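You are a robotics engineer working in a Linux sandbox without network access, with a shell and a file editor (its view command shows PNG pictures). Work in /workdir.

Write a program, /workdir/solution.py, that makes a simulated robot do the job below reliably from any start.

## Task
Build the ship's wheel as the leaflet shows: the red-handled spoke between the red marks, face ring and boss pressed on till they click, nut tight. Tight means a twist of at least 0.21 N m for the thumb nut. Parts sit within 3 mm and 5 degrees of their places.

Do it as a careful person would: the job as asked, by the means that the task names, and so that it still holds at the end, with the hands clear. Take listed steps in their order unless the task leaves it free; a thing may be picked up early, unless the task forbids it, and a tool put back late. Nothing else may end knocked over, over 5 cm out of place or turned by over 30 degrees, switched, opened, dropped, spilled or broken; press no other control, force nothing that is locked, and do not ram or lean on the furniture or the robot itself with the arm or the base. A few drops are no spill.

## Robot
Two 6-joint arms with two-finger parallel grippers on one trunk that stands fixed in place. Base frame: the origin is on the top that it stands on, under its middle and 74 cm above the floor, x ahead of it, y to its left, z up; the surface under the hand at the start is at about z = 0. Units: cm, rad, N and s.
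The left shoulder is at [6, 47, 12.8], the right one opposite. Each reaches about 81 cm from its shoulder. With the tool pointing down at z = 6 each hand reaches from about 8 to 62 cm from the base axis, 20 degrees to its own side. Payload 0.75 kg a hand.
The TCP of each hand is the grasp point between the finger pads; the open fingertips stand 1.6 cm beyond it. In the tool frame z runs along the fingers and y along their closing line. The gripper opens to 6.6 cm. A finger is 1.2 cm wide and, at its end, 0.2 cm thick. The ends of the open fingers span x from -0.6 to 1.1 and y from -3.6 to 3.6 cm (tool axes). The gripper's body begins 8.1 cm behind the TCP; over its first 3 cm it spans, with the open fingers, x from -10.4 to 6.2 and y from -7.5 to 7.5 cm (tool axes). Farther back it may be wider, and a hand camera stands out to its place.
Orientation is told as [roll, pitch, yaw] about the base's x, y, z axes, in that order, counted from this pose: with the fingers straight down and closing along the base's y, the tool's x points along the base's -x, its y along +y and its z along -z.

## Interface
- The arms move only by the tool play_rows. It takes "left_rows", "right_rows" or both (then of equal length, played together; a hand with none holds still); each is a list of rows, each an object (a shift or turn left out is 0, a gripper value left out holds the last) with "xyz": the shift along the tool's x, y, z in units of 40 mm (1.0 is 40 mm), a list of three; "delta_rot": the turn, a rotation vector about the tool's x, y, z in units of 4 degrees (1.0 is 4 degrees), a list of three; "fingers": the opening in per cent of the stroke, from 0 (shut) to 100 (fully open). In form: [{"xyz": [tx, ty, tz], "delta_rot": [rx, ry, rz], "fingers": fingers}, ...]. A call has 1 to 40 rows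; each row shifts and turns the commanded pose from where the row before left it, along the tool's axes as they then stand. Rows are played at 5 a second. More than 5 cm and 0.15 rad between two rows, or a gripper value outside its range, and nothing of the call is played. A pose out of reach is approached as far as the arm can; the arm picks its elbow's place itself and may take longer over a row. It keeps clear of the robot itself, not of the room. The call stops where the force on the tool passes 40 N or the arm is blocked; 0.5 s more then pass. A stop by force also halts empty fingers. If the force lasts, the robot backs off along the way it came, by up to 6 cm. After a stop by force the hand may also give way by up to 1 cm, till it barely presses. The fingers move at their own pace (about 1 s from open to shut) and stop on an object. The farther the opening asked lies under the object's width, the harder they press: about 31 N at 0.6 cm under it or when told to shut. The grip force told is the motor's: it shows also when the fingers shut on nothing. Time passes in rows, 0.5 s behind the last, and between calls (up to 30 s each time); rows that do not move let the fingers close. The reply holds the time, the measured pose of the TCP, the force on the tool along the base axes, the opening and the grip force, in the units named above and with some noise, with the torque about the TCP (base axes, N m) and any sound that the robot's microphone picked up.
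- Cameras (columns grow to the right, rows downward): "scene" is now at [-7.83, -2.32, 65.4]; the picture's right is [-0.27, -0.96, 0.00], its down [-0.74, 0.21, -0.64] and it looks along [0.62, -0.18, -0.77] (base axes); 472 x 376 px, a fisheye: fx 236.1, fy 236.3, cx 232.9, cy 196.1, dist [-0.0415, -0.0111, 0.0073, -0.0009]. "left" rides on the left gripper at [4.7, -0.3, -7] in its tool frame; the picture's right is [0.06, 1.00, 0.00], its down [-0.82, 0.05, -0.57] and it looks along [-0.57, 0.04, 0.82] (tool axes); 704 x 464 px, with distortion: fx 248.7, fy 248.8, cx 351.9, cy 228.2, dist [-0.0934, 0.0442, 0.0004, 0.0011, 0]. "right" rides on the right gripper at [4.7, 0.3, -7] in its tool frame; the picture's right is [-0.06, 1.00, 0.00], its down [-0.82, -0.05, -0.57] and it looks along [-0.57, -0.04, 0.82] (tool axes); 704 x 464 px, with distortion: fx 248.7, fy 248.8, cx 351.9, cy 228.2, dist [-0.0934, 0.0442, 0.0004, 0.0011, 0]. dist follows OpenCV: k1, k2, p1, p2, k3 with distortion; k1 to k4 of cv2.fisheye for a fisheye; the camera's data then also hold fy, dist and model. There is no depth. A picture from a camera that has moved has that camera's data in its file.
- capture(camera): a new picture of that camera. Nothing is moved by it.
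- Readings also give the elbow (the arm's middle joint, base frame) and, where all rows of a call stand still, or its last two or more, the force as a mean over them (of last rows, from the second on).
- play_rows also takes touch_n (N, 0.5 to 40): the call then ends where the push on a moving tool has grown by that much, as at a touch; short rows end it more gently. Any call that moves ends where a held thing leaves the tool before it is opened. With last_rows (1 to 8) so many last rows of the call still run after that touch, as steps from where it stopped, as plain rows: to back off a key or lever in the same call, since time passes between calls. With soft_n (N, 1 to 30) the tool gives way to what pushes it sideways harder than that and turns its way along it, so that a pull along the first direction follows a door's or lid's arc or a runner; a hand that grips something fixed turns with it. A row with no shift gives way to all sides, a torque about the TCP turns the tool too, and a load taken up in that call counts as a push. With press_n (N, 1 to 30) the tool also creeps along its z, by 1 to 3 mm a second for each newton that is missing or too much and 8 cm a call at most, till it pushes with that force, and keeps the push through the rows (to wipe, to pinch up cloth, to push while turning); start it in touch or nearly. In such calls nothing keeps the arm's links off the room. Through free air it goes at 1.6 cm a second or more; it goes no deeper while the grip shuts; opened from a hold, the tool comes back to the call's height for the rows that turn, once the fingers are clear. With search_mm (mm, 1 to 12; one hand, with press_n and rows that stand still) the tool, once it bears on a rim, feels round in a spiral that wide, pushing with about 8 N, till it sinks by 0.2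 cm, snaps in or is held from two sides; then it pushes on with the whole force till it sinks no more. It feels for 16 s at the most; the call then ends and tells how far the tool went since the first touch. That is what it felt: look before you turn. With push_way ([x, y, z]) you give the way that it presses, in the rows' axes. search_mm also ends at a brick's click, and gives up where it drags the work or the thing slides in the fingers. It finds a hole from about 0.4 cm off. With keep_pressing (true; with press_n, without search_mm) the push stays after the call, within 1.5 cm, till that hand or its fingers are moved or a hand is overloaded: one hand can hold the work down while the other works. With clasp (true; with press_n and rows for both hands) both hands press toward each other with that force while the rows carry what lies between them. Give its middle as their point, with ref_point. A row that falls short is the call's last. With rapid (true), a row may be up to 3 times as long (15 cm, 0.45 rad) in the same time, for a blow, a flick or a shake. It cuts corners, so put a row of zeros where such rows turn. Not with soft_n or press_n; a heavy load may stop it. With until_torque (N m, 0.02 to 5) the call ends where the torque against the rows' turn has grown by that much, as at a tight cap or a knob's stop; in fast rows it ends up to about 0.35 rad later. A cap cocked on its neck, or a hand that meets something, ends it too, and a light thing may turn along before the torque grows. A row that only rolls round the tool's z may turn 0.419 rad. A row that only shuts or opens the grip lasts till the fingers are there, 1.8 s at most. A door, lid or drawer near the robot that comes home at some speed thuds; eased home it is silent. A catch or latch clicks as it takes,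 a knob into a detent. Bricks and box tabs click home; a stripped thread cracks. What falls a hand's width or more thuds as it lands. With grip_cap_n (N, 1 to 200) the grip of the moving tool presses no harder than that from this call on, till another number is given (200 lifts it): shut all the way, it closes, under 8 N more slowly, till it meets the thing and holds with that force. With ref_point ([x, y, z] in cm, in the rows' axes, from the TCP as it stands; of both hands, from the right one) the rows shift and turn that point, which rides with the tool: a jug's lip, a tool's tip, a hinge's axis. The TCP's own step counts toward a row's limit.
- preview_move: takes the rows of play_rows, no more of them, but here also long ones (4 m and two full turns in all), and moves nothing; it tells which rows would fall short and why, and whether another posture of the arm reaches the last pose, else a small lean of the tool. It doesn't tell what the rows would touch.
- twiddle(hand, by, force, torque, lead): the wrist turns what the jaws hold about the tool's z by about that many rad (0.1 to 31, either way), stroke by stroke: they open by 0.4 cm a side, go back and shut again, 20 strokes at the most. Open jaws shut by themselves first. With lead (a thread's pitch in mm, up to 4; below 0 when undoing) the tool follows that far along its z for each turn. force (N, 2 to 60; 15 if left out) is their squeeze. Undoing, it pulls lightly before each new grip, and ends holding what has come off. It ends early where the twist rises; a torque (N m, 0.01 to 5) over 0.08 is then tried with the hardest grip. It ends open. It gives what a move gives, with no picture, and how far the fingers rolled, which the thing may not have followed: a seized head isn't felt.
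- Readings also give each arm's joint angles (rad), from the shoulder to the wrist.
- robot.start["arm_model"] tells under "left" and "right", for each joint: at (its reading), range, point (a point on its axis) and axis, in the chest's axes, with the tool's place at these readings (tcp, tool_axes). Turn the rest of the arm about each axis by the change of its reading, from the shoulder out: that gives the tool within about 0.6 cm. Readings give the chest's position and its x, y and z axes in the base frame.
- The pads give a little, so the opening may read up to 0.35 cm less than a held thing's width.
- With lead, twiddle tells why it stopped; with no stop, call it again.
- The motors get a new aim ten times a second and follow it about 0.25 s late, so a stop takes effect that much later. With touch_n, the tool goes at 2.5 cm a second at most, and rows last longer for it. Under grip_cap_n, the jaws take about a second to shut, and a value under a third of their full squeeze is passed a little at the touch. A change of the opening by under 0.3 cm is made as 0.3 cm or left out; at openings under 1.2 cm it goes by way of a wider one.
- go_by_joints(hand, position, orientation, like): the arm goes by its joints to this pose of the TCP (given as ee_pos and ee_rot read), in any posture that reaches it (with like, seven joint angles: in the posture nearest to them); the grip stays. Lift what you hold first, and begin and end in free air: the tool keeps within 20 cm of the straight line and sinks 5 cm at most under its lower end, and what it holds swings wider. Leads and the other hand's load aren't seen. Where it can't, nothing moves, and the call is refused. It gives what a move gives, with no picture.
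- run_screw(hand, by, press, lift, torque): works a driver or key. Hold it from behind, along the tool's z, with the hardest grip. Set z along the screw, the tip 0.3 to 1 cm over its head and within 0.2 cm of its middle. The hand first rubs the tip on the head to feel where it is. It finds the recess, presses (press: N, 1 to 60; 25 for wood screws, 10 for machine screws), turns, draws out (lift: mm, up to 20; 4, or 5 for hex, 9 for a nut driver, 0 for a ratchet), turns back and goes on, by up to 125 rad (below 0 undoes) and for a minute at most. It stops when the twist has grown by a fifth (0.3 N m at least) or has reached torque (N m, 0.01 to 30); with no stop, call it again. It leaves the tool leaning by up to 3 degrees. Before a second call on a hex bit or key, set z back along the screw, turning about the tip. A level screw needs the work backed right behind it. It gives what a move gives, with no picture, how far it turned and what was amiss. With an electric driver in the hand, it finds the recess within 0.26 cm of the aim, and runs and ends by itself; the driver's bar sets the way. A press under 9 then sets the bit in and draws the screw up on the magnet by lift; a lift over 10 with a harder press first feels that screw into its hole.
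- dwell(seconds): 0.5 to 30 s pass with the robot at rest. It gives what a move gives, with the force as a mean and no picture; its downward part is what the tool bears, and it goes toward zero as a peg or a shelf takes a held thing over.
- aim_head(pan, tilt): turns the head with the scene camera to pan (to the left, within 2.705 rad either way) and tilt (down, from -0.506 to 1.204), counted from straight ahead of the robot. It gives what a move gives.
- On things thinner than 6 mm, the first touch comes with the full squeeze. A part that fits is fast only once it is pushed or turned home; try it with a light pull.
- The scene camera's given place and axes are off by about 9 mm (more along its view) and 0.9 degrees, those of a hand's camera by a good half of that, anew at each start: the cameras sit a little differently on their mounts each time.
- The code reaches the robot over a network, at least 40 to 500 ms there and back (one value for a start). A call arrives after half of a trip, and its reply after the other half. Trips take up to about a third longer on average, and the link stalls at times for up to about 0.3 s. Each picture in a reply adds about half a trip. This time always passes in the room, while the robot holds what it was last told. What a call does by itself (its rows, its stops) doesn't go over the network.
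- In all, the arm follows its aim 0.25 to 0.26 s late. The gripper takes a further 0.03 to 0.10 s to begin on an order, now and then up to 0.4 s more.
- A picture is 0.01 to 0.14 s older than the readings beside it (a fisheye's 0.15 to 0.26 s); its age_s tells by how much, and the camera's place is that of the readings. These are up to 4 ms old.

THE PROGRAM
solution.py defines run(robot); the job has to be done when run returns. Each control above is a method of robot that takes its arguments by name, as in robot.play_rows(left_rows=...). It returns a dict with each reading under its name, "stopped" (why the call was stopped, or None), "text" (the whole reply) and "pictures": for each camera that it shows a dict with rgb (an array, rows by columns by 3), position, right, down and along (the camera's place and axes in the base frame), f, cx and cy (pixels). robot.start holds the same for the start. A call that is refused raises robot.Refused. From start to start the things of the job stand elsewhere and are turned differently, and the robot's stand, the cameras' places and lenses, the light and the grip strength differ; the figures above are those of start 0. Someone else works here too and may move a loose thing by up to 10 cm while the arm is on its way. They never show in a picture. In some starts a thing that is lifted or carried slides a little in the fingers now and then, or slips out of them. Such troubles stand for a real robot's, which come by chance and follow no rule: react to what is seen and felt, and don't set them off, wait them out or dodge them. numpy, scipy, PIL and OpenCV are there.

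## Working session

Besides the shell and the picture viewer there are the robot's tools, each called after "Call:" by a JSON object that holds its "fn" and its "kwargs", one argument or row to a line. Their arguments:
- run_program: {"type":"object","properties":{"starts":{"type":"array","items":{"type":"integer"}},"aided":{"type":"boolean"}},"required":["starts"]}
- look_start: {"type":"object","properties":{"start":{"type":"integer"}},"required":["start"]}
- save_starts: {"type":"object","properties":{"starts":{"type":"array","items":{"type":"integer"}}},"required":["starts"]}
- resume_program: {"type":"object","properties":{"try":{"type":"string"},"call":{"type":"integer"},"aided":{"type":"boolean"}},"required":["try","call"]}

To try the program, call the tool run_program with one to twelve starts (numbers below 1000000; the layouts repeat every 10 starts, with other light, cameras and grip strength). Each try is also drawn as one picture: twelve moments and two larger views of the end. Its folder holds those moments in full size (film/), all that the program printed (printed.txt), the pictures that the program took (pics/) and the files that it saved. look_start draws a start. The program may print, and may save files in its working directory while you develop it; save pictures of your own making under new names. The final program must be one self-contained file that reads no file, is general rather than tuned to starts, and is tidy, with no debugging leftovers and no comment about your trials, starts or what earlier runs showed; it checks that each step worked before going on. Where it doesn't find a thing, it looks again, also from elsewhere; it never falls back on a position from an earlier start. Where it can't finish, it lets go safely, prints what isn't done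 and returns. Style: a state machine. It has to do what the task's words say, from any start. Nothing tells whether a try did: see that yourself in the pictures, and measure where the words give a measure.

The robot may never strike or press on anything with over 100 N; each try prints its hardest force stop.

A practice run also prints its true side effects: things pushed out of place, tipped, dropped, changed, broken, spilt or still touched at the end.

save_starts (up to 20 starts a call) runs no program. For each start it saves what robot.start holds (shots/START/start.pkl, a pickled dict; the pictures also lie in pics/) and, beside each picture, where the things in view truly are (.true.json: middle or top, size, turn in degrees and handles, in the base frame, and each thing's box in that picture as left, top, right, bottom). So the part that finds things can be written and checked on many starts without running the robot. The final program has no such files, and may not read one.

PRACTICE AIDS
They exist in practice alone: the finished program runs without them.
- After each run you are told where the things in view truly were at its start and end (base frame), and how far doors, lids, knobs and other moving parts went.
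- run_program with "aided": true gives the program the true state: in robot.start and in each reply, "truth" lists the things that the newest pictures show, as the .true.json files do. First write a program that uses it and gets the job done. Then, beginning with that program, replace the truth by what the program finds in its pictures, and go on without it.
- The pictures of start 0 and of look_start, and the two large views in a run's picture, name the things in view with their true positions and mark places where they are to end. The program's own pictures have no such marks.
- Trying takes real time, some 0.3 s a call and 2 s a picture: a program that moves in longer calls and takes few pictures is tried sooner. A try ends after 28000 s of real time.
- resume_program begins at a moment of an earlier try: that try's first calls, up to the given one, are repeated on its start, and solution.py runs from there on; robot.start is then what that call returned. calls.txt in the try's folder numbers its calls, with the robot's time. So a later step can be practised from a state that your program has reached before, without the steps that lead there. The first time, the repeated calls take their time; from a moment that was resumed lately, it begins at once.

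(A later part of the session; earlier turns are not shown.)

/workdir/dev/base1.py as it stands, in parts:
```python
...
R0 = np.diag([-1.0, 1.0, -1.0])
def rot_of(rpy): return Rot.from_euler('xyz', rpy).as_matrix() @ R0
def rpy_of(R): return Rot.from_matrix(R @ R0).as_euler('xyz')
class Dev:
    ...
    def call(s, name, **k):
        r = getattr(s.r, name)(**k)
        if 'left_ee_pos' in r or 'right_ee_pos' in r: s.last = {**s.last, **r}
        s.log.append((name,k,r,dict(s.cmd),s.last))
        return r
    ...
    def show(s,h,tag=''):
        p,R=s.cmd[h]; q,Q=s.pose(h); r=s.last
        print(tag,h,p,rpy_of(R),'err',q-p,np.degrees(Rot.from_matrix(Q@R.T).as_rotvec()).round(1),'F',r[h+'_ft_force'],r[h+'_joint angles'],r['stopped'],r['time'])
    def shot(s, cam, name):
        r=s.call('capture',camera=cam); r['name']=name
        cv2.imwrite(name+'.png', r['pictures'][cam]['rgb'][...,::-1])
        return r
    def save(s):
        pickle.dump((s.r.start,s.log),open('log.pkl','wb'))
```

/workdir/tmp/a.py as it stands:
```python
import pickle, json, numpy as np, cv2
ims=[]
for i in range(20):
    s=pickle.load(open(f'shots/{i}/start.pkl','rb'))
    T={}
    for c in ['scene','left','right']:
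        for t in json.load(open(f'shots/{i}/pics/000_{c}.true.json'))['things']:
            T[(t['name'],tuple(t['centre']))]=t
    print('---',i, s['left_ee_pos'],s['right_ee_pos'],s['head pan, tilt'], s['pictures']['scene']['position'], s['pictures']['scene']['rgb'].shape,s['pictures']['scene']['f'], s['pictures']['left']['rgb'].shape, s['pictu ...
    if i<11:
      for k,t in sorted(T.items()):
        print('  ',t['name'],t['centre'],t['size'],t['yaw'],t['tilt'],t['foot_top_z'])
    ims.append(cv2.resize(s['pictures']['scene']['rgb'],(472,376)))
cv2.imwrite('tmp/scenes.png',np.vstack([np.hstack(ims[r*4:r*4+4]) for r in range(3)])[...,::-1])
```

Call:
{"fn": "run_program", "kwargs": {
  "starts": [0]
}}

```text
start 0: the program ran to its end; ended at 91 s after 82 calls; force stops 0; side effects: none; picture: runs/004_start0/film.png
truly, at the start (base frame, cm): wheel back middle [21.1, -0.9, 3.1], turned 152.0 degrees; red handled spoke middle [30.1, 30.9, 2.3], turned -87.0 degrees; spoke middle [30.3, 27.1, 2.3], turned -87.0 degrees; spoke middle [30.5, 23.3, 2.3], turned -87.0 degrees; spoke middle [29.2, 49.8, 2.3], turned -87.0 degrees; spoke middle [29.4, 46.0, 2.3], turned -87.0 degrees; spoke middle [29.5, 42.3, 2.3], turned -87.0 degrees; spoke middle [29.7, 38.5, 2.3], turned -87.0 degrees; spoke middle [29.9, 34.7, 2.3], turned -87.0 degrees; hub plate middle [28.6, -31.7, 1.4], turned -88.0 degrees; face ring middle [27.1, -30.9, 2.2], turned 16.0 degrees; thumb nut middle [33.8, -47.0, 1.4], turned -88.0 degrees; red boss middle [24.9, -49.0, 1.8], turned 179.0 degrees; leaflet middle [55.0, -2.3, 13.3], turned -91.0 degrees; wheel parts board middle [28.8, -35.7, 0.8], turned -88.0 degrees; wheel parts board middle [29.3, 36.6,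 1.3], turned -87.0 degrees
truly, at the end (base frame, cm): wheel back middle [21.1, -0.9, 3.1], turned 152.0 degrees; red handled spoke middle [30.1, 30.9, 2.3], turned -87.0 degrees; spoke middle [30.3, 27.1, 2.3], turned -87.0 degrees; spoke middle [30.5, 23.3, 2.3], turned -87.0 degrees; spoke middle [29.2, 49.8, 2.3], turned -87.0 degrees; spoke middle [29.4, 46.0, 2.3], turned -87.0 degrees; spoke middle [29.5, 42.3, 2.3], turned -87.0 degrees; spoke middle [29.7, 38.5, 2.3], turned -87.0 degrees; spoke middle [29.9, 34.7, 2.3], turned -87.0 degrees; hub plate middle [28.6, -31.7, 1.4], turned -88.0 degrees; face ring middle [27.1, -30.9, 2.2], turned 16.0 degrees; thumb nut middle [33.8, -47.0, 1.4], turned -88.0 degrees; red boss middle [24.9, -49.0, 1.8], turned 179.0 degrees; wheel parts board middle [28.8, -35.7, 0.8], turned -88.0 degrees; leaflet middle [55.0, -2.3, 13.3], turned -91.0 degrees; wheel parts board middle [29.3, 36.6, 1.3], turned -87.0 degrees
10.7, 2.3] [1.189, 0.574, 0.0, 1.11, -0.003, 1.478, 1.189] None 69.0
 left [25. -0. 12.] [0. 0. 0.] err [-0.01  0.01 -0.83] [ 1.2  0.2 -0. ] F [3.3, -10.4, 1.7] [1.189, 0.574, 0.0, 1.117, -0.003, 1.47, 1.189] None 69.9
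 left [25.  -0.  11.8] [0. 0. 0.] err [ 0.01 -0.02 -0.63] [ 1.   0.1 -0. ] F [3.2, -8.8, 1.4] [1.189, 0.574, 0.0, 1.119, -0.003, 1.468, 1.189] None 71.0
 left [25.  -0.  11.6] [0. 0. 0.] err [ 0.02 -0.02 -0.62] [ 1.   0.1 -0. ] F [3.3, -10.6, 1.5] [1.189, 0.574, 0.0, 1.124, -0.003, 1.461, 1.189] None 72.0
 left [25.  -0.  11.4] [0. 0. 0.] err [ 0.03 -0.04 -0.46] [ 0.9  0.1 -0. ] F [3.8, -6.7, 1.3] [1.189, 0.572, 0.0, 1.127, -0.003, 1.457, 1.189] None 73.0
 left [25.  -0.  11.2] [0. 0. 0.] err [ 0.02  0.01 -0.38] [ 0.9  0.1 -0. ] F [3.7, -8.6, 1.9] [1.189, 0.572, 0.0, 1.133, -0.003, 1.452, 1.189] None 74.0
 left [25. -0. 11.] [0. 0. 0.] err [ 0.03 -0.03 -0.3 ] [0.7 0.  0. ] F [3.2, -7.4, 1.8] [1.189, 0.572, 0.0, 1.136, -0.003, 1.445, 1.189] None 75.0
 left [25.  -0.  10.8] [0. 0. 0.] err [ 0.03  0.   -0.32] [0.7 0.  0. ] F [3.5, -7.9, 2.1] [1.189, 0.572, 0.0, 1.143, -0.003, 1.438, 1.189] None 76.0
 left [25. -0. 11.] [0. 0. 0.] err [ 0.03  0.   -0.52] [0.7 0.  0. ] F [0.9, -2.0, 0.3] [1.189, 0.572, 0.0, 1.145, -0.003, 1.436, 1.189] None 77.0
 left [25.  -0.  11.2] [0. 0. 0.] err [ 0.02  0.   -0.71] [0.7 0.  0. ] F [1.5, -3.1, -1.8] [1.189, 0.572, 0.0, 1.145, -0.003, 1.438, 1.189] None 78.0
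 left [25.  -0.  11.4] [0. 0. 0.] err [-0.03  0.13 -0.86] [ 1.1  0.1 -0. ] F [-2.6, 4.6, -3.5] [1.189, 0.571, 0.0, 1.143, -0.003, 1.445, 1.189] None 79.0
 left [25.  -0.  11.6] [0. 0. 0.] err [-0.05  0.16 -0.95] [ 1.2  0.2 -0. ] F [-1.7, 2.6, -3.5] [1.189, 0.571, 0.0, 1.14, -0.003, 1.452, 1.189] None 80.0
 left [25.  -0.  11.8] [0. 0. 0.] err [-0.05  0.14 -0.92] [ 1.2  0.2 -0. ] F [-1.7, 3.5, -3.0] [1.189, 0.571, 0.0, 1.133, -0.003, 1.457, 1.189] None 81.0
 left [25. -0. 12.] [0. 0. 0.] err [ 0.    0.07 -0.86] [ 1.1  0.1 -0. ] F [-2.2, 4.6, -3.0] [1.189, 0.571, 0.0, 1.126, -0.003, 1.464, 1.189] None 82.0

dwell left [25. -0. 12.] [0. 0. 0.] err [ 0.    0.03 -0.76] [ 0.9  0.1 -0. ] F [-0.7, 2.8, -3.0] [1.189, 0.569, 0.0, 1.122, -0.003, 1.464, 1.189] None 84.8
dwell left [25. -0. 12.] [0. 0. 0.] err [ 0.01 -0.01 -0.67] [0.8 0.  0. ] F [0.0, 0.8, -1.9] [1.189, 0.569, 0.0, 1.121, -0.003, 1.466, 1.189] None 87.6
dwell left [25. -0. 12.] [0. 0. 0.] err [ 0.03  0.   -0.62] [0.8 0.  0. ] F [0.1, 0.2, -1.5] [1.189, 0.569, 0.0, 1.121, -0.003, 1.466, 1.189] None 90.4
```

```bash
cd /workdir; cat $(ls -d runs/* | tail -1)/printed.txt | sed -e 's/left //' -e 's/\[ *-\?0\. *-\?0\. *-\?0\.\]//' | cut -c1-170
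```

```text
 right [ 30. -30.  22.]  err [ 0.13  0.37 -0.14] [-0.3  0.6  0.1] F [5.5, 4.6, 2.8] [0.623, -0.195, 0.0, 1.819, 0.002, 1.531, 0.62] None 1.7
every row is in reach
hand would fall short: row 2 (row 2: the arm is stretched; short by 71.3 cm and 0.0 rad; no clear posture reaches the last pose from here)
 [25.  0. 12.]  err [0.11 0.13 0.94] [-0.6 -0.5 -0.1] F [-0.1, -2.0, 3.0] [1.185, 0.538, 0.0, 1.121, -0.002, 1.471, 1.183] None 4.3
dwell [25.  0. 12.]  err [0.07 0.13 0.82] [-0.6 -0.4 -0.1] F [0.2, -1.2, 3.3] [1.185, 0.538, 0.0, 1.124, -0.002, 1.468, 1.183] None 6.1
dwell [25.  0. 12.]  err [0.07 0.14 0.8 ] [-0.5 -0.4 -0.1] F [0.5, -0.2, 3.3] [1.185, 0.538, 0.0, 1.124, -0.002, 1.468, 1.183] None 7.9
dwell [25.  0. 12.]  err [0.05 0.16 0.72] [-0.5 -0.4 -0.1] F [0.9, -0.3, 2.8] [1.185, 0.539, 0.0, 1.126, -0.003, 1.468, 1.183] None 9.7
 [25.2  0.  12. ]  err [-0.14  0.17  0.51] [-0.2 -0.3 -0.1] F [-3.0, 8.5, -1.8] [1.185, 0.543, 0.0, 1.126, -0.003, 1.468, 1.183] None 10.7
 [25.4  0.  12. ]  err [-0.27  0.16  0.46] [-0.2 -0.3 -0. ] F [-4.6, 9.7, -1.6] [1.183, 0.545, 0.0, 1.124, -0.003, 1.468, 1.183] None 11.7
 [25.6  0.  12. ]  err [-0.26  0.09  0.41] [-0.3 -0.3 -0. ] F [-5.5, 10.1, -2.2] [1.182, 0.55, 0.0, 1.119, -0.003, 1.468, 1.18] None 12.7
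 [25.8  0.  12. ]  err [-0.21  0.08  0.52] [-0.4 -0.4 -0. ] F [-3.6, 11.3, -3.1] [1.176, 0.553, 0.0, 1.11, -0.003, 1.471, 1.175] None 13.7
 [26.  0. 12.]  err [-0.15  0.1   0.42] [-0.3 -0.4 -0. ] F [-5.3, 10.9, -2.5] [1.171, 0.557, 0.0, 1.105, -0.003, 1.473, 1.171] None 14.7
 [26.2  0.  12. ]  err [-0.16 -0.01  0.44] [-0.3 -0.4 -0. ] F [-5.1, 10.2, -2.7] [1.169, 0.564, 0.0, 1.091, -0.003, 1.478, 1.168] None 15.7
 [26.  0. 12.]  err [ 0.06 -0.02  0.44] [-0.3 -0.4 -0. ] F [-2.3, 3.6, -0.5] [1.169, 0.565, 0.0, 1.091, -0.003, 1.48, 1.168] None 16.7
 [25.8  0.  12. ]  err [ 0.17 -0.06  0.44] [-0.3 -0.4 -0. ] F [0.6, 1.4, 1.1] [1.171, 0.565, 0.0, 1.091, -0.003, 1.48, 1.169] None 17.7
 [25.6  0.  12. ]  err [ 0.2  -0.14  0.42] [-0.2 -0.3 -0. ] F [1.5, -4.2, 2.0] [1.175, 0.565, 0.0, 1.091, -0.003, 1.48, 1.173] None 18.7
 [25.4  0.  12. ]  err [ 0.21 -0.08  0.23] [ 0.  -0.2  0. ] F [2.1, -4.9, 2.4] [1.178, 0.565, 0.0, 1.096, -0.003, 1.48, 1.176] None 19.7
 [25.2  0.  12. ]  err [ 0.14 -0.02 -0.06] [ 0.4 -0.1 -0.1] F [3.5, -7.5, 2.1] [1.182, 0.565, 0.0, 1.107, -0.003, 1.477, 1.182] None 20.8
 [25.  0. 12.]  err [ 0.13  0.04 -0.32] [ 0.6 -0.  -0.1] F [3.9, -8.3, 1.7] [1.185, 0.565, 0.0, 1.115, -0.003, 1.471, 1.183] None 21.8
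 [24.8  0.  12. ]  err [ 0.27  0.04 -0.38] [ 0.7 -0.  -0.1] F [4.1, -8.5, 1.5] [1.187, 0.565, 0.0, 1.117, -0.003, 1.47, 1.185] None 22.8
 [24.6  0.  12. ]  err [ 0.19  0.09 -0.63] [ 1.   0.1 -0.1] F [3.1, -8.7, 0.6] [1.19, 0.565, 0.0, 1.126, -0.003, 1.468, 1.19] None 23.8
 [24.4  0.  12. ]  err [ 0.18  0.05 -0.7 ] [ 1.   0.2 -0.1] F [3.8, -9.1, 1.6] [1.196, 0.565, 0.0, 1.129, -0.003, 1.466, 1.194] None 24.8
 [24.2  0.  12. ]  err [ 0.13 -0.   -0.8 ] [ 1.1  0.2 -0.1] F [4.4, -9.1, 1.4] [1.201, 0.564, 0.0, 1.133, -0.003, 1.464, 1.199] None 25.8
 [24.  0. 12.]  err [ 0.23  0.03 -0.87] [ 1.2  0.2 -0. ] F [4.3, -9.6, 0.5] [1.203, 0.564, 0.0, 1.136, -0.003, 1.463, 1.201] None 26.8
 [23.8  0.  12. ]  err [ 0.27  0.03 -1.  ] [ 1.4  0.3 -0. ] F [4.4, -12.0, 1.4] [1.204, 0.564, 0.0, 1.141, -0.003, 1.459, 1.204] None 27.8
 [24.  0. 12.]  err [-0.    0.05 -1.06] [ 1.4  0.3 -0.1] F [2.0, -3.7, -1.0] [1.206, 0.564, 0.0, 1.145, -0.003, 1.459, 1.204] None 28.8
 [24.2  0.  12. ]  err [-0.13  0.09 -1.04] [ 1.4  0.3 -0. ] F [0.6, -2.0, -1.3] [1.204, 0.562, 0.0, 1.145, -0.003, 1.459, 1.204] None 29.9
 [24.4  0.  12. ]  err [-0.16  0.05 -0.92] [ 1.2  0.2 -0. ] F [-2.3, 4.1, -3.6] [1.203, 0.562, 0.0, 1.141, -0.003, 1.459, 1.201] None 30.9
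 [24.6  0.  12. ]  err [-0.17  0.   -0.77] [ 0.9  0.1 -0. ] F [-1.5, 4.6, -3.0] [1.199, 0.562, 0.0, 1.136, -0.003, 1.459, 1.197] None 31.9
 [24.8  0.  12. ]  err [-0.17  0.06 -0.73] [ 0.9  0.1 -0. ] F [-2.3, 4.6, -2.9] [1.194, 0.562, 0.0, 1.136, -0.003, 1.459, 1.194] None 32.9
 [25.  0. 12.]  err [-0.17  0.05 -0.52] [0.7 0.  0. ] F [-2.9, 6.3, -2.9] [1.19, 0.562, 0.0, 1.129, -0.003, 1.463, 1.19] None 33.9

 [25.   0.2 12. ]  err [-0.12 -0.12 -0.52] [ 0.7 -0.  -0.1] F [2.6, -8.5, 0.7] [1.19, 0.562, 0.0, 1.129, -0.003, 1.463, 1.189] None 34.9
 [25.   0.4 12. ]  err [-0.16 -0.16 -0.76] [ 1.   0.1 -0. ] F [3.8, -8.8, 1.8] [1.189, 0.56, 0.0, 1.138, -0.003, 1.461, 1.189] None 35.9
 [25.   0.6 12. ]  err [-0.17 -0.08 -1.16] [ 1.4  0.3 -0. ] F [3.6, -11.2, 1.4] [1.189, 0.56, 0.0, 1.152, -0.003, 1.454, 1.187] None 36.9
 [25.   0.8 12. ]  err [-0.13 -0.08 -1.32] [ 1.6  0.4 -0.1] F [4.2, -13.0, 0.3] [1.185, 0.557, 0.0, 1.164, -0.003, 1.45, 1.183] None 37.9
 [25.  1. 12.]  err [-0.11 -0.05 -1.26] [ 1.6  0.4 -0. ] F [5.0, -12.5, 0.9] [1.183, 0.548, 0.0, 1.178, -0.003, 1.445, 1.182] None 38.9
 [25.   1.2 12. ]  err [-0.09 -0.06 -1.24] [ 1.6  0.4 -0. ] F [3.9, -11.1, 1.8] [1.182, 0.541, 0.0, 1.187, -0.003, 1.442, 1.18] None 39.9
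 [25.  1. 12.]  err [-0.09  0.16 -1.22] [ 1.6  0.4 -0. ] F [1.3, -3.2, -2.1] [1.182, 0.541, 0.0, 1.189, -0.003, 1.44, 1.18] None 40.9
 [25.   0.8 12. ]  err [-0.02  0.17 -0.94] [ 1.2  0.2 -0. ] F [-1.4, 3.8, -3.7] [1.182, 0.539, 0.0, 1.18, -0.003, 1.442, 1.18] None 41.9
 [25.   0.6 12. ]  err [ 0.04  0.26 -0.63] [ 0.9  0.1 -0. ] F [-1.3, 5.0, -3.8] [1.182, 0.539, 0.0, 1.169, -0.003, 1.447, 1.18] None 42.9
 [25.   0.4 12. ]  err [ 0.11  0.23 -0.22] [ 0.5 -0.1 -0.1] F [-2.0, 6.7, -2.3] [1.182, 0.539, 0.0, 1.155, -0.003, 1.454, 1.18] None 43.9
 [25.   0.2 12. ]  err [0.08 0.22 0.07] [-0.  -0.3 -0.1] F [-2.8, 9.5, -2.9] [1.183, 0.539, 0.0, 1.147, -0.003, 1.456, 1.182] None 44.9
 [25.  0. 12.]  err [0.15 0.25 0.37] [-0.3 -0.4 -0.1] F [-3.7, 10.5, -2.3] [1.183, 0.539, 0.0, 1.136, -0.003, 1.459, 1.182] None 45.9
 [25.  -0.2 12. ]  err [0.15 0.24 0.44] [-0.4 -0.4 -0.1] F [-4.5, 10.8, -2.8] [1.185, 0.548, 0.0, 1.121, -0.003, 1.464, 1.183] None 46.9
 [25.  -0.4 12. ]  err [0.09 0.28 0.47] [-0.4 -0.4 -0.1] F [-4.1, 10.2, -2.7] [1.187, 0.552, 0.0, 1.11, -0.003, 1.47, 1.185] None 47.9
 [25.  -0.6 12. ]  err [0.06 0.31 0.44] [-0.3 -0.4 -0.1] F [-3.6, 11.0, -1.5] [1.189, 0.559, 0.0, 1.101, -0.003, 1.475, 1.187] None 48.9
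 [25.  -0.8 12. ]  err [0.08 0.28 0.46] [-0.3 -0.4 -0.1] F [-3.7, 10.3, -3.6] [1.19, 0.569, 0.0, 1.084, -0.003, 1.482, 1.189] None 49.9
 [25. -1. 12.]  err [0.1  0.24 0.4 ] [-0.3 -0.4 -0.1] F [-4.0, 11.8, -2.7] [1.192, 0.578, 0.0, 1.07, -0.003, 1.487, 1.19] None 50.9
 [25.  -1.2 12. ]  err [0.14 0.17 0.43] [-0.4 -0.4 -0.1] F [-4.2, 11.9, -2.7] [1.194, 0.588, 0.0, 1.051, -0.003, 1.494, 1.192] None 51.9
 [25. -1. 12.]  err [ 0.14 -0.03  0.41] [-0.3 -0.4 -0.1] F [1.7, -4.0, 3.7] [1.194, 0.59, 0.0, 1.049, -0.003, 1.496, 1.192] None 52.9
 [25.  -0.8 12. ]  err [ 0.03 -0.03  0.01] [ 0.3 -0.2 -0.1] F [4.4, -5.8, 3.3] [1.194, 0.59, 0.0, 1.063, -0.003, 1.492, 1.192] None 53.9
 [25.  -0.6 12. ]  err [-0.05 -0.01 -0.43] [ 0.7 -0.  -0.1] F [2.8, -8.4, 2.7] [1.194, 0.59, 0.0, 1.079, -0.003, 1.487, 1.192] None 54.9
 [25.  -0.4 12. ]  err [-0.09 -0.05 -0.75] [ 1.1  0.2 -0.1] F [3.8, -10.7, 1.7] [1.194, 0.59, 0.0, 1.089, -0.003, 1.482, 1.192] None 55.9
 [25.  -0.2 12. ]  err [-0.08 -0.02 -1.11] [ 1.5  0.3 -0. ] F [3.8, -11.5, 0.5] [1.19, 0.588, 0.0, 1.101, -0.003, 1.478, 1.19] None 56.9
 [25. -0. 12.]  err [-0.04 -0.05 -1.32] [ 1.6  0.4 -0. ] F [3.7, -13.3, 1.2] [1.19, 0.586, 0.0, 1.114, -0.003, 1.471, 1.189] None 57.9

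 [25.  -0.  12.2]  err [-0.07  0.   -1.33] [ 1.5  0.3 -0.1] F [3.5, -10.8, -0.6] [1.189, 0.581, 0.0, 1.117, -0.003, 1.471, 1.189] None 58.9
 [25.  -0.  12.4]  err [-0.08  0.07 -1.48] [ 1.6  0.4 -0. ] F [0.7, -0.9, -4.3] [1.189, 0.579, 0.0, 1.117, -0.003, 1.475, 1.189] None 59.9
 [25.  -0.  12.6]  err [-0.11  0.17 -1.64] [ 1.9  0.5 -0. ] F [-0.2, 0.3, -4.0] [1.189, 0.579, 0.0, 1.115, -0.003, 1.48, 1.189] None 60.9
 [25.  -0.  12.8]  err [-0.09  0.14 -1.6 ] [ 1.8  0.4 -0. ] F [-0.5, 0.7, -4.8] [1.189, 0.579, 0.0, 1.11, -0.003, 1.485, 1.189] None 61.9
 [25. -0. 13.]  err [-0.1   0.14 -1.65] [ 1.9  0.5 -0. ] F [-0.4, -0.1, -4.9] [1.189, 0.578, 0.0, 1.105, -0.003, 1.492, 1.189] None 62.9
 [25.  -0.  13.2]  err [-0.1   0.16 -1.71] [ 1.9  0.5 -0. ] F [-0.2, 0.0, -4.4] [1.189, 0.578, 0.0, 1.101, -0.003, 1.496, 1.189] None 63.9
 [25. -0. 13.]  err [-0.07  0.12 -1.43] [ 1.8  0.4 -0. ] F [-0.3, -1.4, -2.7] [1.189, 0.576, 0.0, 1.101, -0.003, 1.497, 1.189] None 65.0
 [25.  -0.  12.8]  err [-0.05  0.1  -1.21] [ 1.6  0.4 -0. ] F [3.2, -9.8, 1.4] [1.189, 0.576, 0.0, 1.1, -0.003, 1.494, 1.189] None 65.9
 [25.  -0.  12.6]  err [-0.02  0.02 -0.99] [ 1.4  0.3 -0. ] F [3.4, -7.5, 1.4] [1.189, 0.576, 0.0, 1.101, -0.003, 1.491, 1.189] None 67.0
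 [25.  -0.  12.4]  err [ 0.    0.   -0.86] [ 1.2  0.2 -0. ] F [4.2, -10.8, 1.4] [1.189, 0.576, 0.0, 1.103, -0.003, 1.484, 1.189] None 68.0
 [25.  -0.  12.2]  err [ 0.01  0.01 -0.81] [ 1.2  0.2 -0. ] F [3.9, -10.7, 2.3] [1.189, 0.574, 0.0, 1.11, -0.003, 1.478, 1.189] None 69.0
 [25. -0. 12.]  err [-0.01  0.01 -0.83] [ 1.2  0.2 -0. ] F [3.3, -10.4, 1.7] [1.189, 0.574, 0.0, 1.117, -0.003, 1.47, 1.189] None 69.9
 [25.  -0.  11.8]  err [ 0.01 -0.02 -0.63] [ 1.   0.1 -0. ] F [3.2, -8.8, 1.4] [1.189, 0.574, 0.0, 1.119, -0.003, 1.468, 1.189] None 71.0
 [25.  -0.  11.6]  err [ 0.02 -0.02 -0.62] [ 1.   0.1 -0. ] F [3.3, -10.6, 1.5] [1.189, 0.574, 0.0, 1.124, -0.003, 1.461, 1.189] None 72.0
 [25.  -0.  11.4]  err [ 0.03 -0.04 -0.46] [ 0.9  0.1 -0. ] F [3.8, -6.7, 1.3] [1.189, 0.572, 0.0, 1.127, -0.003, 1.457, 1.189] None 73.0
 [25.  -0.  11.2]  err [ 0.02  0.01 -0.38] [ 0.9  0.1 -0. ] F [3.7, -8.6, 1.9] [1.189, 0.572, 0.0, 1.133, -0.003, 1.452, 1.189] None 74.0
 [25. -0. 11.]  err [ 0.03 -0.03 -0.3 ] [0.7 0.  0. ] F [3.2, -7.4, 1.8] [1.189, 0.572, 0.0, 1.136, -0.003, 1.445, 1.189] None 75.0
 [25.  -0.  10.8]  err [ 0.03  0.   -0.32] [0.7 0.  0. ] F [3.5, -7.9, 2.1] [1.189, 0.572, 0.0, 1.143, -0.003, 1.438, 1.189] None 76.0
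 [25. -0. 11.]  err [ 0.03  0.   -0.52] [0.7 0.  0. ] F [0.9, -2.0, 0.3] [1.189, 0.572, 0.0, 1.145, -0.003, 1.436, 1.189] None 77.0
 [25.  -0.  11.2]  err [ 0.02  0.   -0.71] [0.7 0.  0. ] F [1.5, -3.1, -1.8] [1.189, 0.572, 0.0, 1.145, -0.003, 1.438, 1.189] None 78.0
 [25.  -0.  11.4]  err [-0.03  0.13 -0.86] [ 1.1  0.1 -0. ] F [-2.6, 4.6, -3.5] [1.189, 0.571, 0.0, 1.143, -0.003, 1.445, 1.189] None 79.0
 [25.  -0.  11.6]  err [-0.05  0.16 -0.95] [ 1.2  0.2 -0. ] F [-1.7, 2.6, -3.5] [1.189, 0.571, 0.0, 1.14, -0.003, 1.452, 1.189] None 80.0
 [25.  -0.  11.8]  err [-0.05  0.14 -0.92] [ 1.2  0.2 -0. ] F [-1.7, 3.5, -3.0] [1.189, 0.571, 0.0, 1.133, -0.003, 1.457, 1.189] None 81.0
 [25. -0. 12.]  err [ 0.    0.07 -0.86] [ 1.1  0.1 -0. ] F [-2.2, 4.6, -3.0] [1.189, 0.571, 0.0, 1.126, -0.003, 1.464, 1.189] None 82.0

dwell [25. -0. 12.]  err [ 0.    0.03 -0.76] [ 0.9  0.1 -0. ] F [-0.7, 2.8, -3.0] [1.189, 0.569, 0.0, 1.122, -0.003, 1.464, 1.189] None 84.8
dwell [25. -0. 12.]  err [ 0.01 -0.01 -0.67] [0.8 0.  0. ] F [0.0, 0.8, -1.9] [1.189, 0.569, 0.0, 1.121, -0.003, 1.466, 1.189] None 87.6
dwell [25. -0. 12.]  err [ 0.03  0.   -0.62] [0.8 0.  0. ] F [0.1, 0.2, -1.5] [1.189, 0.569, 0.0, 1.121, -0.003, 1.466, 1.189] None 90.4
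```

```bash
cd /workdir; cat > dev/kin.py <<'E'
class Chain:
    """Kinematics of one arm (base frame)."""
    LIVE = [0, 1, 3, 4, 5, 6]
    def __init__(self, model, chest):
        self.at = np.array(model['at'])[self.LIVE]
        self.limits = np.array(model['range'])[self.LIVE]
        self.points = np.array(model['point'])[self.LIVE] + chest
        axes = np.array(model['axis'])[self.LIVE]
        self.axes = axes / np.linalg.norm(axes, axis=1)[:, None]
        self.home = np.eye(4)
        self.home[:3, :3] = Rot.from_matrix(np.array(model['tool_axes']).T).as_matrix()
        self.home[:3, 3] = np.array(model['tcp']) + chest
    def forward(self, q, jac=False):
        T = np.eye(4); ax=[]; pt=[]
        for a, p, d in zip(self.axes, self.points, q - self.at):
            ax.append(T[:3,:3]@a); pt.append(T[:3,:3]@p+T[:3,3])
            S = np.eye(4); S[:3,:3] = cv2.Rodrigues(a*d)[0]; S[:3,3] = p - S[:3,:3]@p
            T = T @ S
        T = T @ self.home
        if not jac: return T
        ax=np.array(ax)
        return T, np.vstack([np.cross(ax, T[:3,3]-np.array(pt)).T, ax.T])
    def inverse(self, T, q):
        q=np.array(q,float)
        for _ in range(40):
            F,J=self.forward(q,True)
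            e=np.r_[T[:3,3]-F[:3,3], Rot.from_matrix(T[:3,:3]@F[:3,:3].T).as_rotvec()]
            dq=np.linalg.lstsq(J,e,rcond=None)[0]
            m=np.abs(dq).max()
            q+=dq*min(1,0.4/max(m,1e-9))
            if m<1e-6: break
        return q
def mk(p,R):
    T=np.eye(4); T[:3,:3]=R; T[:3,3]=p; return T
E
cat dev/base1.py dev/kin.py > tmp/a.py; cat >> tmp/a.py <<'E'
st,log=pickle.load(open('runs/004_start0/log.pkl','rb'))
C=Chain(st['arm_model']['left'],np.array(st['chest position']))
for n,k,r,cmd,last in log[3:44]:
    qr=np.array(last['left_joint angles'])[C.LIVE]
    q=C.inverse(mk(last['left_ee_pos'],rot_of(last['left_ee_rot'])),qr)
    qc=C.inverse(mk(*cmd['left']),qr)
    _,J=C.forward(q,True); J[:3]/=100
    tau=J.T@np.r_[last['left_ft_force'],last['left_moment']]
    print(((q-qr)*1000).round(1),((qc-q)*1000).round(1),tau.round(2))
for i in range(20):
    s=pickle.load(open(f'shots/{i}/start.pkl','rb'))
    o=[]
    for c in ('left','right','scene'):
        g=s['pictures'][c]['rgb'].astype(np.float32).mean(2)
        G=np.hypot(cv2.Sobel(g,-1,1,0),cv2.Sobel(g,-1,0,1))/8
        o.append((int(np.percentile(G,99.7)), round(float(np.median(np.abs(cv2.Laplacian(g,-1)))),1), int(g.mean())))
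    print(i,o)
E
python3 tmp/a.py
```

```text
[ 0.3 -0.  -1.1 -1.8  0.3  1. ] [ 1.2 17.2  2.2  4.6 -6.8  1.8] [ 0.47 -1.29 -1.09  0.2  -0.15 -0.04]
[ 0.3  0.4 -0.8  0.   0.3  0.8] [ 1.2 16.8 -1.   2.7 -3.9  1.9] [ 0.16 -1.46 -1.05  0.06 -0.03 -0.02]
[ 0.4  0.9 -0.9 -0.3  0.9  0.9] [ 1.1 16.4 -0.9  3.1 -4.5  1.8] [-0.17 -1.47 -0.88 -0.01  0.12 -0.03]
[ 0.6 -0.9  1.1  0.7 -2.3  1.2] [ 0.9 17.1 -4.9  3.1 -1.3  1.6] [-0.31 -1.24 -0.8  -0.1   0.05 -0.05]
[ 0.3  0.1 -0.3  0.6 -0.5 -0.1] [-2.5 15.2 -8.7  3.1 -0.9 -0.8] [-0.22  0.92  2.59 -0.04  1.78  0.  ]
[ 1.1 -0.3  0.6  0.6 -1.1  0.7] [ -5.   16.7 -12.9   3.1   1.8  -5.3] [0.25 0.74 2.83 0.15 2.03 0.05]
[-1.3  0.  -1.8  1.   0.   0.2] [ -5.1  14.5 -10.9   2.7   3.   -5.4] [ 0.64  1.02  3.14  0.3   2.15 -0.01]
[ 0.6 -1.2  0.6 -0.  -0.7  1.2] [-4.7 16.  -9.8  3.8  3.  -5. ] [-0.51  1.38  3.38 -0.16  2.13 -0.01]
[ 1.   0.   0.  -0.8 -0.6  0.7] [-3.7 13.9 -9.7  4.5  3.1 -4.1] [0.27 1.1  3.28 0.13 2.2  0.05]
[ 0.4  0.2  1.1 -0.7  0.1  1.1] [-4.7 10.  -2.4  4.5 -0.3 -5.1] [0.32 1.16 3.11 0.17 2.02 0.03]
[ 0.1 -0.  -0.1 -0.7 -1.4  0.8] [-0.8  6.   4.4  4.5 -3.1 -1.2] [ 0.39  0.17  1.    0.16  0.74 -0.03]
[ 0.1  0.  -0.2 -0.8 -1.3  1.8] [ 0.8  2.7 10.1  4.5 -5.5  0.5] [-0.53 -0.61 -0.14 -0.18  0.16 -0.03]
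[-0.7  2.6 -4.   0.3  2.5  0.9] [  1.2  -3.1  19.3   3.5 -11.5   0.9] [ 0.12 -0.95 -1.51  0.07 -0.8  -0.  ]
[-0.6  0.6  0.8  0.1 -2.1  1.1] [ 1.8 -4.2 14.8  3.7 -9.1  1.4] [-0.02 -1.09 -1.76  0.01 -0.9  -0.01]
[ 0.2  1.2 -1.4 -0.8 -1.2 -2.1] [ 0.6 -7.9 11.4  4.5 -9.2  2.2] [-0.14 -0.87 -2.26 -0.05 -1.38 -0.06]
[ 0.3 -0.3  1.9 -0.  -1.4 -0. ] [ 1.2 -9.4  5.3  3.8 -5.1  2.8] [-0.21 -0.74 -2.41 -0.08 -1.6  -0.03]
[-0.3  0.5  0.4 -0.8  0.  -0.6] [  3.5 -13.3   9.9   4.5  -7.7   5. ] [-0.27 -0.66 -2.43 -0.06 -1.67 -0.03]
[ 1.6  0.7 -0.5 -1.1  0.  -0.6] [  2.2 -16.5   6.9   4.9  -7.8   3.7] [ 0.17 -0.19 -2.11  0.08 -1.6   0.01]
[-1.   0.   0.1  0.8 -0.1 -1.5] [  2.5 -18.8   8.3   2.9  -7.8   4.2] [-0.1  -0.74 -2.58 -0.03 -1.74  0.01]
[-1.   0.5  0.3  0.6 -0.9 -1.3] [  1.1 -21.2   9.    3.2  -7.    2.8] [-0.4  -0.62 -2.56 -0.14 -1.76 -0.  ]
[-1.1 -0.2  0.9 -0.1 -0.9  0.6] [  3.  -23.3  10.2   3.9  -8.    2.5] [-0.26 -0.18 -2.41 -0.06 -1.85 -0.01]
[ 0.9  0.7 -1.2 -0.2  2.5  0.6] [  3.7 -27.1  12.2   3.9  -9.3   3.2] [ 0.13 -0.65 -3.19  0.04 -2.26 -0.03]
[ 0.1 -0.7 -0.8 -0.2 -0.5 -0.2] [ -1.2 -22.8   3.    4.   -4.3   0.4] [-0.31  0.45 -0.68 -0.08 -0.81  0.04]
[ 0.5  0.7 -0.4 -0.2 -0.3  0.2] [ -3.3 -19.4  -2.2   4.   -2.6  -3.8] [ 0.07  0.69 -0.04  0.1  -0.34  0.01]
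[-1.   1.2 -1.3 -1.   0.6  0.8] [ -4.5 -16.9  -2.3   4.8  -1.5  -5. ] [0.29 1.74 2.01 0.18 0.76 0.04]
[-0.5  1.  -1.1 -0.2  0.6  1.2] [ -4.7 -13.8  -2.5   4.    0.6  -5.2] [-0.15  1.4   1.85 -0.03  0.77  0.01]
[ 0.4  1.5 -3.3 -0.3  2.2  0.1] [ -4.3 -11.3  -5.4   4.    1.1  -4.7] [0.19 1.37 1.89 0.11 0.84 0.03]
[ 1.   0.2 -1.2 -0.7 -0.   0.8] [-4.5 -7.  -5.6  4.5  1.5 -5. ] [0.13 1.31 2.24 0.11 1.13 0.05]
[-0.2 -0.2 -0.5 -0.7 -0.3 -1.4] [ -4.9 -14.1   6.4   4.5  -3.5  -3.4] [ 0.34 -0.4  -2.22  0.15 -1.69  0.04]
[ 0.5  1.5 -0.9 -1.1 -0.3  0.4] [ -6.1 -21.2  10.4   4.9  -6.6  -6.6] [-0.17 -0.82 -2.57 -0.04 -1.67  0.05]
[-1.5 -1.5  3.7 -0.6 -2.3  0.2] [ -5.5 -25.6   4.1   4.4  -2.7  -6. ] [ 0.4  -0.7  -3.02  0.21 -2.11  0.04]
[ 0.1 -0.7  1.1 -0.4 -0.9 -0.1] [ -4.7 -30.6   7.    4.1  -5.   -3.1] [ 0.51 -0.21 -3.19  0.2  -2.49 -0.  ]
[ 0.  -0.1 -0.7 -0.4  0.2  0.8] [ -4.1 -29.4   6.9   4.1  -6.   -4.6] [ 0.01 -0.49 -3.33  0.08 -2.44  0.05]
[-0.8  0.3  0.9 -0.4 -0.7  1. ] [ -3.8 -29.9   8.2   4.2  -6.9  -4.3] [ 0.27 -0.9  -3.19  0.14 -2.1   0.04]
[-0.9 -0.6 -0.4 -0.4  1.4  0.8] [ -2.1 -22.   -4.4   4.2  -2.2  -2.6] [-0.    1.03 -0.19 -0.02 -0.65  0.01]
[-0.4  1.4 -0.9 -1.5  0.9  1.6] [ -1.2 -14.7  -7.    5.2   1.1  -1.8] [-0.1   1.67  1.83 -0.03  0.55  0.02]
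[-1.2 -0.2  2.2 -0.1 -0.5  0.6] [  1.2  -5.9 -11.3   3.9   2.6   0.7] [-0.29  1.73  2.11 -0.15  0.77 -0.06]
[-0.2  1.6 -0.6 -1.5  0.4 -0.2] [ 1.7 -0.3 -7.   5.3 -0.3  3. ] [-0.35  0.98  2.09 -0.12  1.14  0.  ]
[ 0.7 -0.1  0.4 -0.9 -2.4 -0.5] [  1.3   8.8 -12.5   4.7   5.6   2.7] [-0.5   1.31  2.95 -0.18  1.75 -0.01]
[ 0.7  1.7 -1.5 -0.8  0.4 -0.6] [  2.8  14.6 -12.3   4.6   5.    4.3] [-0.27  0.97  3.02 -0.08  1.98 -0.01]
[-0.1 -1.2  0.8 -0.1  0.1 -0.4] [  3.   16.  -12.5   3.9   5.6   4.6] [0.04 1.21 3.26 0.03 2.09 0.  ]
0 [(56, 1.7, 128), (99, 2.3, 136), (105, 4.0, 141)]
1 [(70, 1.7, 132), (69, 2.3, 83), (91, 3.3, 107)]
2 [(71, 5.0, 112), (71, 2.0, 109), (81, 2.7, 123)]
3 [(80, 4.0, 117), (51, 3.7, 106), (84, 2.7, 123)]
4 [(80, 4.3, 113), (57, 3.0, 108), (78, 3.3, 120)]
5 [(77, 4.7, 120), (91, 4.0, 96), (84, 4.0, 120)]
6 [(79, 4.7, 111), (82, 5.3, 112), (104, 3.0, 118)]
7 [(84, 4.0, 111), (80, 3.3, 112), (71, 2.3, 105)]
8 [(94, 4.3, 132), (85, 4.0, 110), (95, 3.0, 108)]
9 [(66, 3.7, 126), (67, 1.7, 119), (69, 2.0, 132)]
10 [(84, 2.3, 123), (81, 3.3, 134), (111, 3.7, 145)]
11 [(66, 2.0, 122), (79, 5.0, 129), (58, 3.7, 97)]
12 [(72, 4.3, 111), (64, 4.7, 98), (85, 3.7, 111)]
13 [(81, 3.0, 119), (58, 3.7, 114), (87, 4.3, 114)]
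14 [(83, 3.7, 128), (83, 2.7, 121), (71, 4.7, 106)]
15 [(56, 3.7, 115), (69, 3.7, 114), (83, 2.0, 161)]
16 [(94, 3.3, 119), (81, 3.0, 101), (71, 3.7, 97)]
17 [(69, 3.0, 117), (76, 1.7, 121), (74, 2.7, 124)]
18 [(75, 3.0, 104), (68, 3.0, 107), (92, 2.3, 137)]
19 [(71, 3.3, 117), (57, 2.7, 103), (82, 3.7, 105)]
```

```bash
cd /workdir; cat > dev/e3.py <<'E'
def run(robot):
    d=Dev(robot)
    tr=robot.start['truth']
    if isinstance(tr,dict): tr=tr['things']
    T={t['name']:t for t in tr}
    W=np.array(T['wheel back']['centre']); W[2]=3
    def view(h,name,target,yaw,tilt,dist,ang=0.3,fingers=None):
        R=Rot.from_euler('z',yaw).as_matrix()@Rot.from_euler('y',tilt).as_matrix()@R0
        cam=np.array(target)-dist*R@np.array([-np.sin(ang),0,np.cos(ang)])
        p=cam-R@np.array([4.7,0,-7])
        if p[2]<8.5 and name[0]=='w': print('low',name,p); return
        try:
            r=d.call('go_by_joints',hand=h,position=p.tolist(),orientation=rpy_of(R).tolist())
        except robot.Refused as e:
            print('refused',name,e); return
        d.cmd[h]=(p,R); d.show(h,name)
        d.shot(h,name)
    def park(h):
        p=np.array([30,30 if h=='left' else -30,22.])
        r=d.call('go_by_joints',hand=h,position=p.tolist(),orientation=[0,0,0]); d.cmd[h]=(p,R0); d.show(h,'park')
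        return r
    print(park('left')['text']); park('right')
    for h,yaws in (('right',(0,0.8,1.6,2.4,3.1,-2.4,-1.6,-0.8)),('left',(0,-0.8,-1.6,-2.4,-3.1,2.4,1.6,0.8))):
        for i,y in enumerate(yaws):
            view(h,f'w_{h}_{i}a',W,y,0.3,22)
            view(h,f'w_{h}_{i}b',W,y,0.0,14.5)
            if i%2==0: view(h,f'w_{h}_{i}c',W,y,-0.45,19)
        park(h)
        for f in (100,75,50,30,15,0):
            d.call('play_rows',**{h+'_rows':[{'fingers':f}]*3}); print(f,d.last[h+'_opening'],d.last[h+'_grip_force']); d.shot(h,f'f_{h}_{f}')
        d.call('play_rows',**{h+'_rows':[{'fingers':100}]*3})
    d.save()
E
cat dev/base1.py dev/e3.py > solution.py
```

```text
(no output)
```

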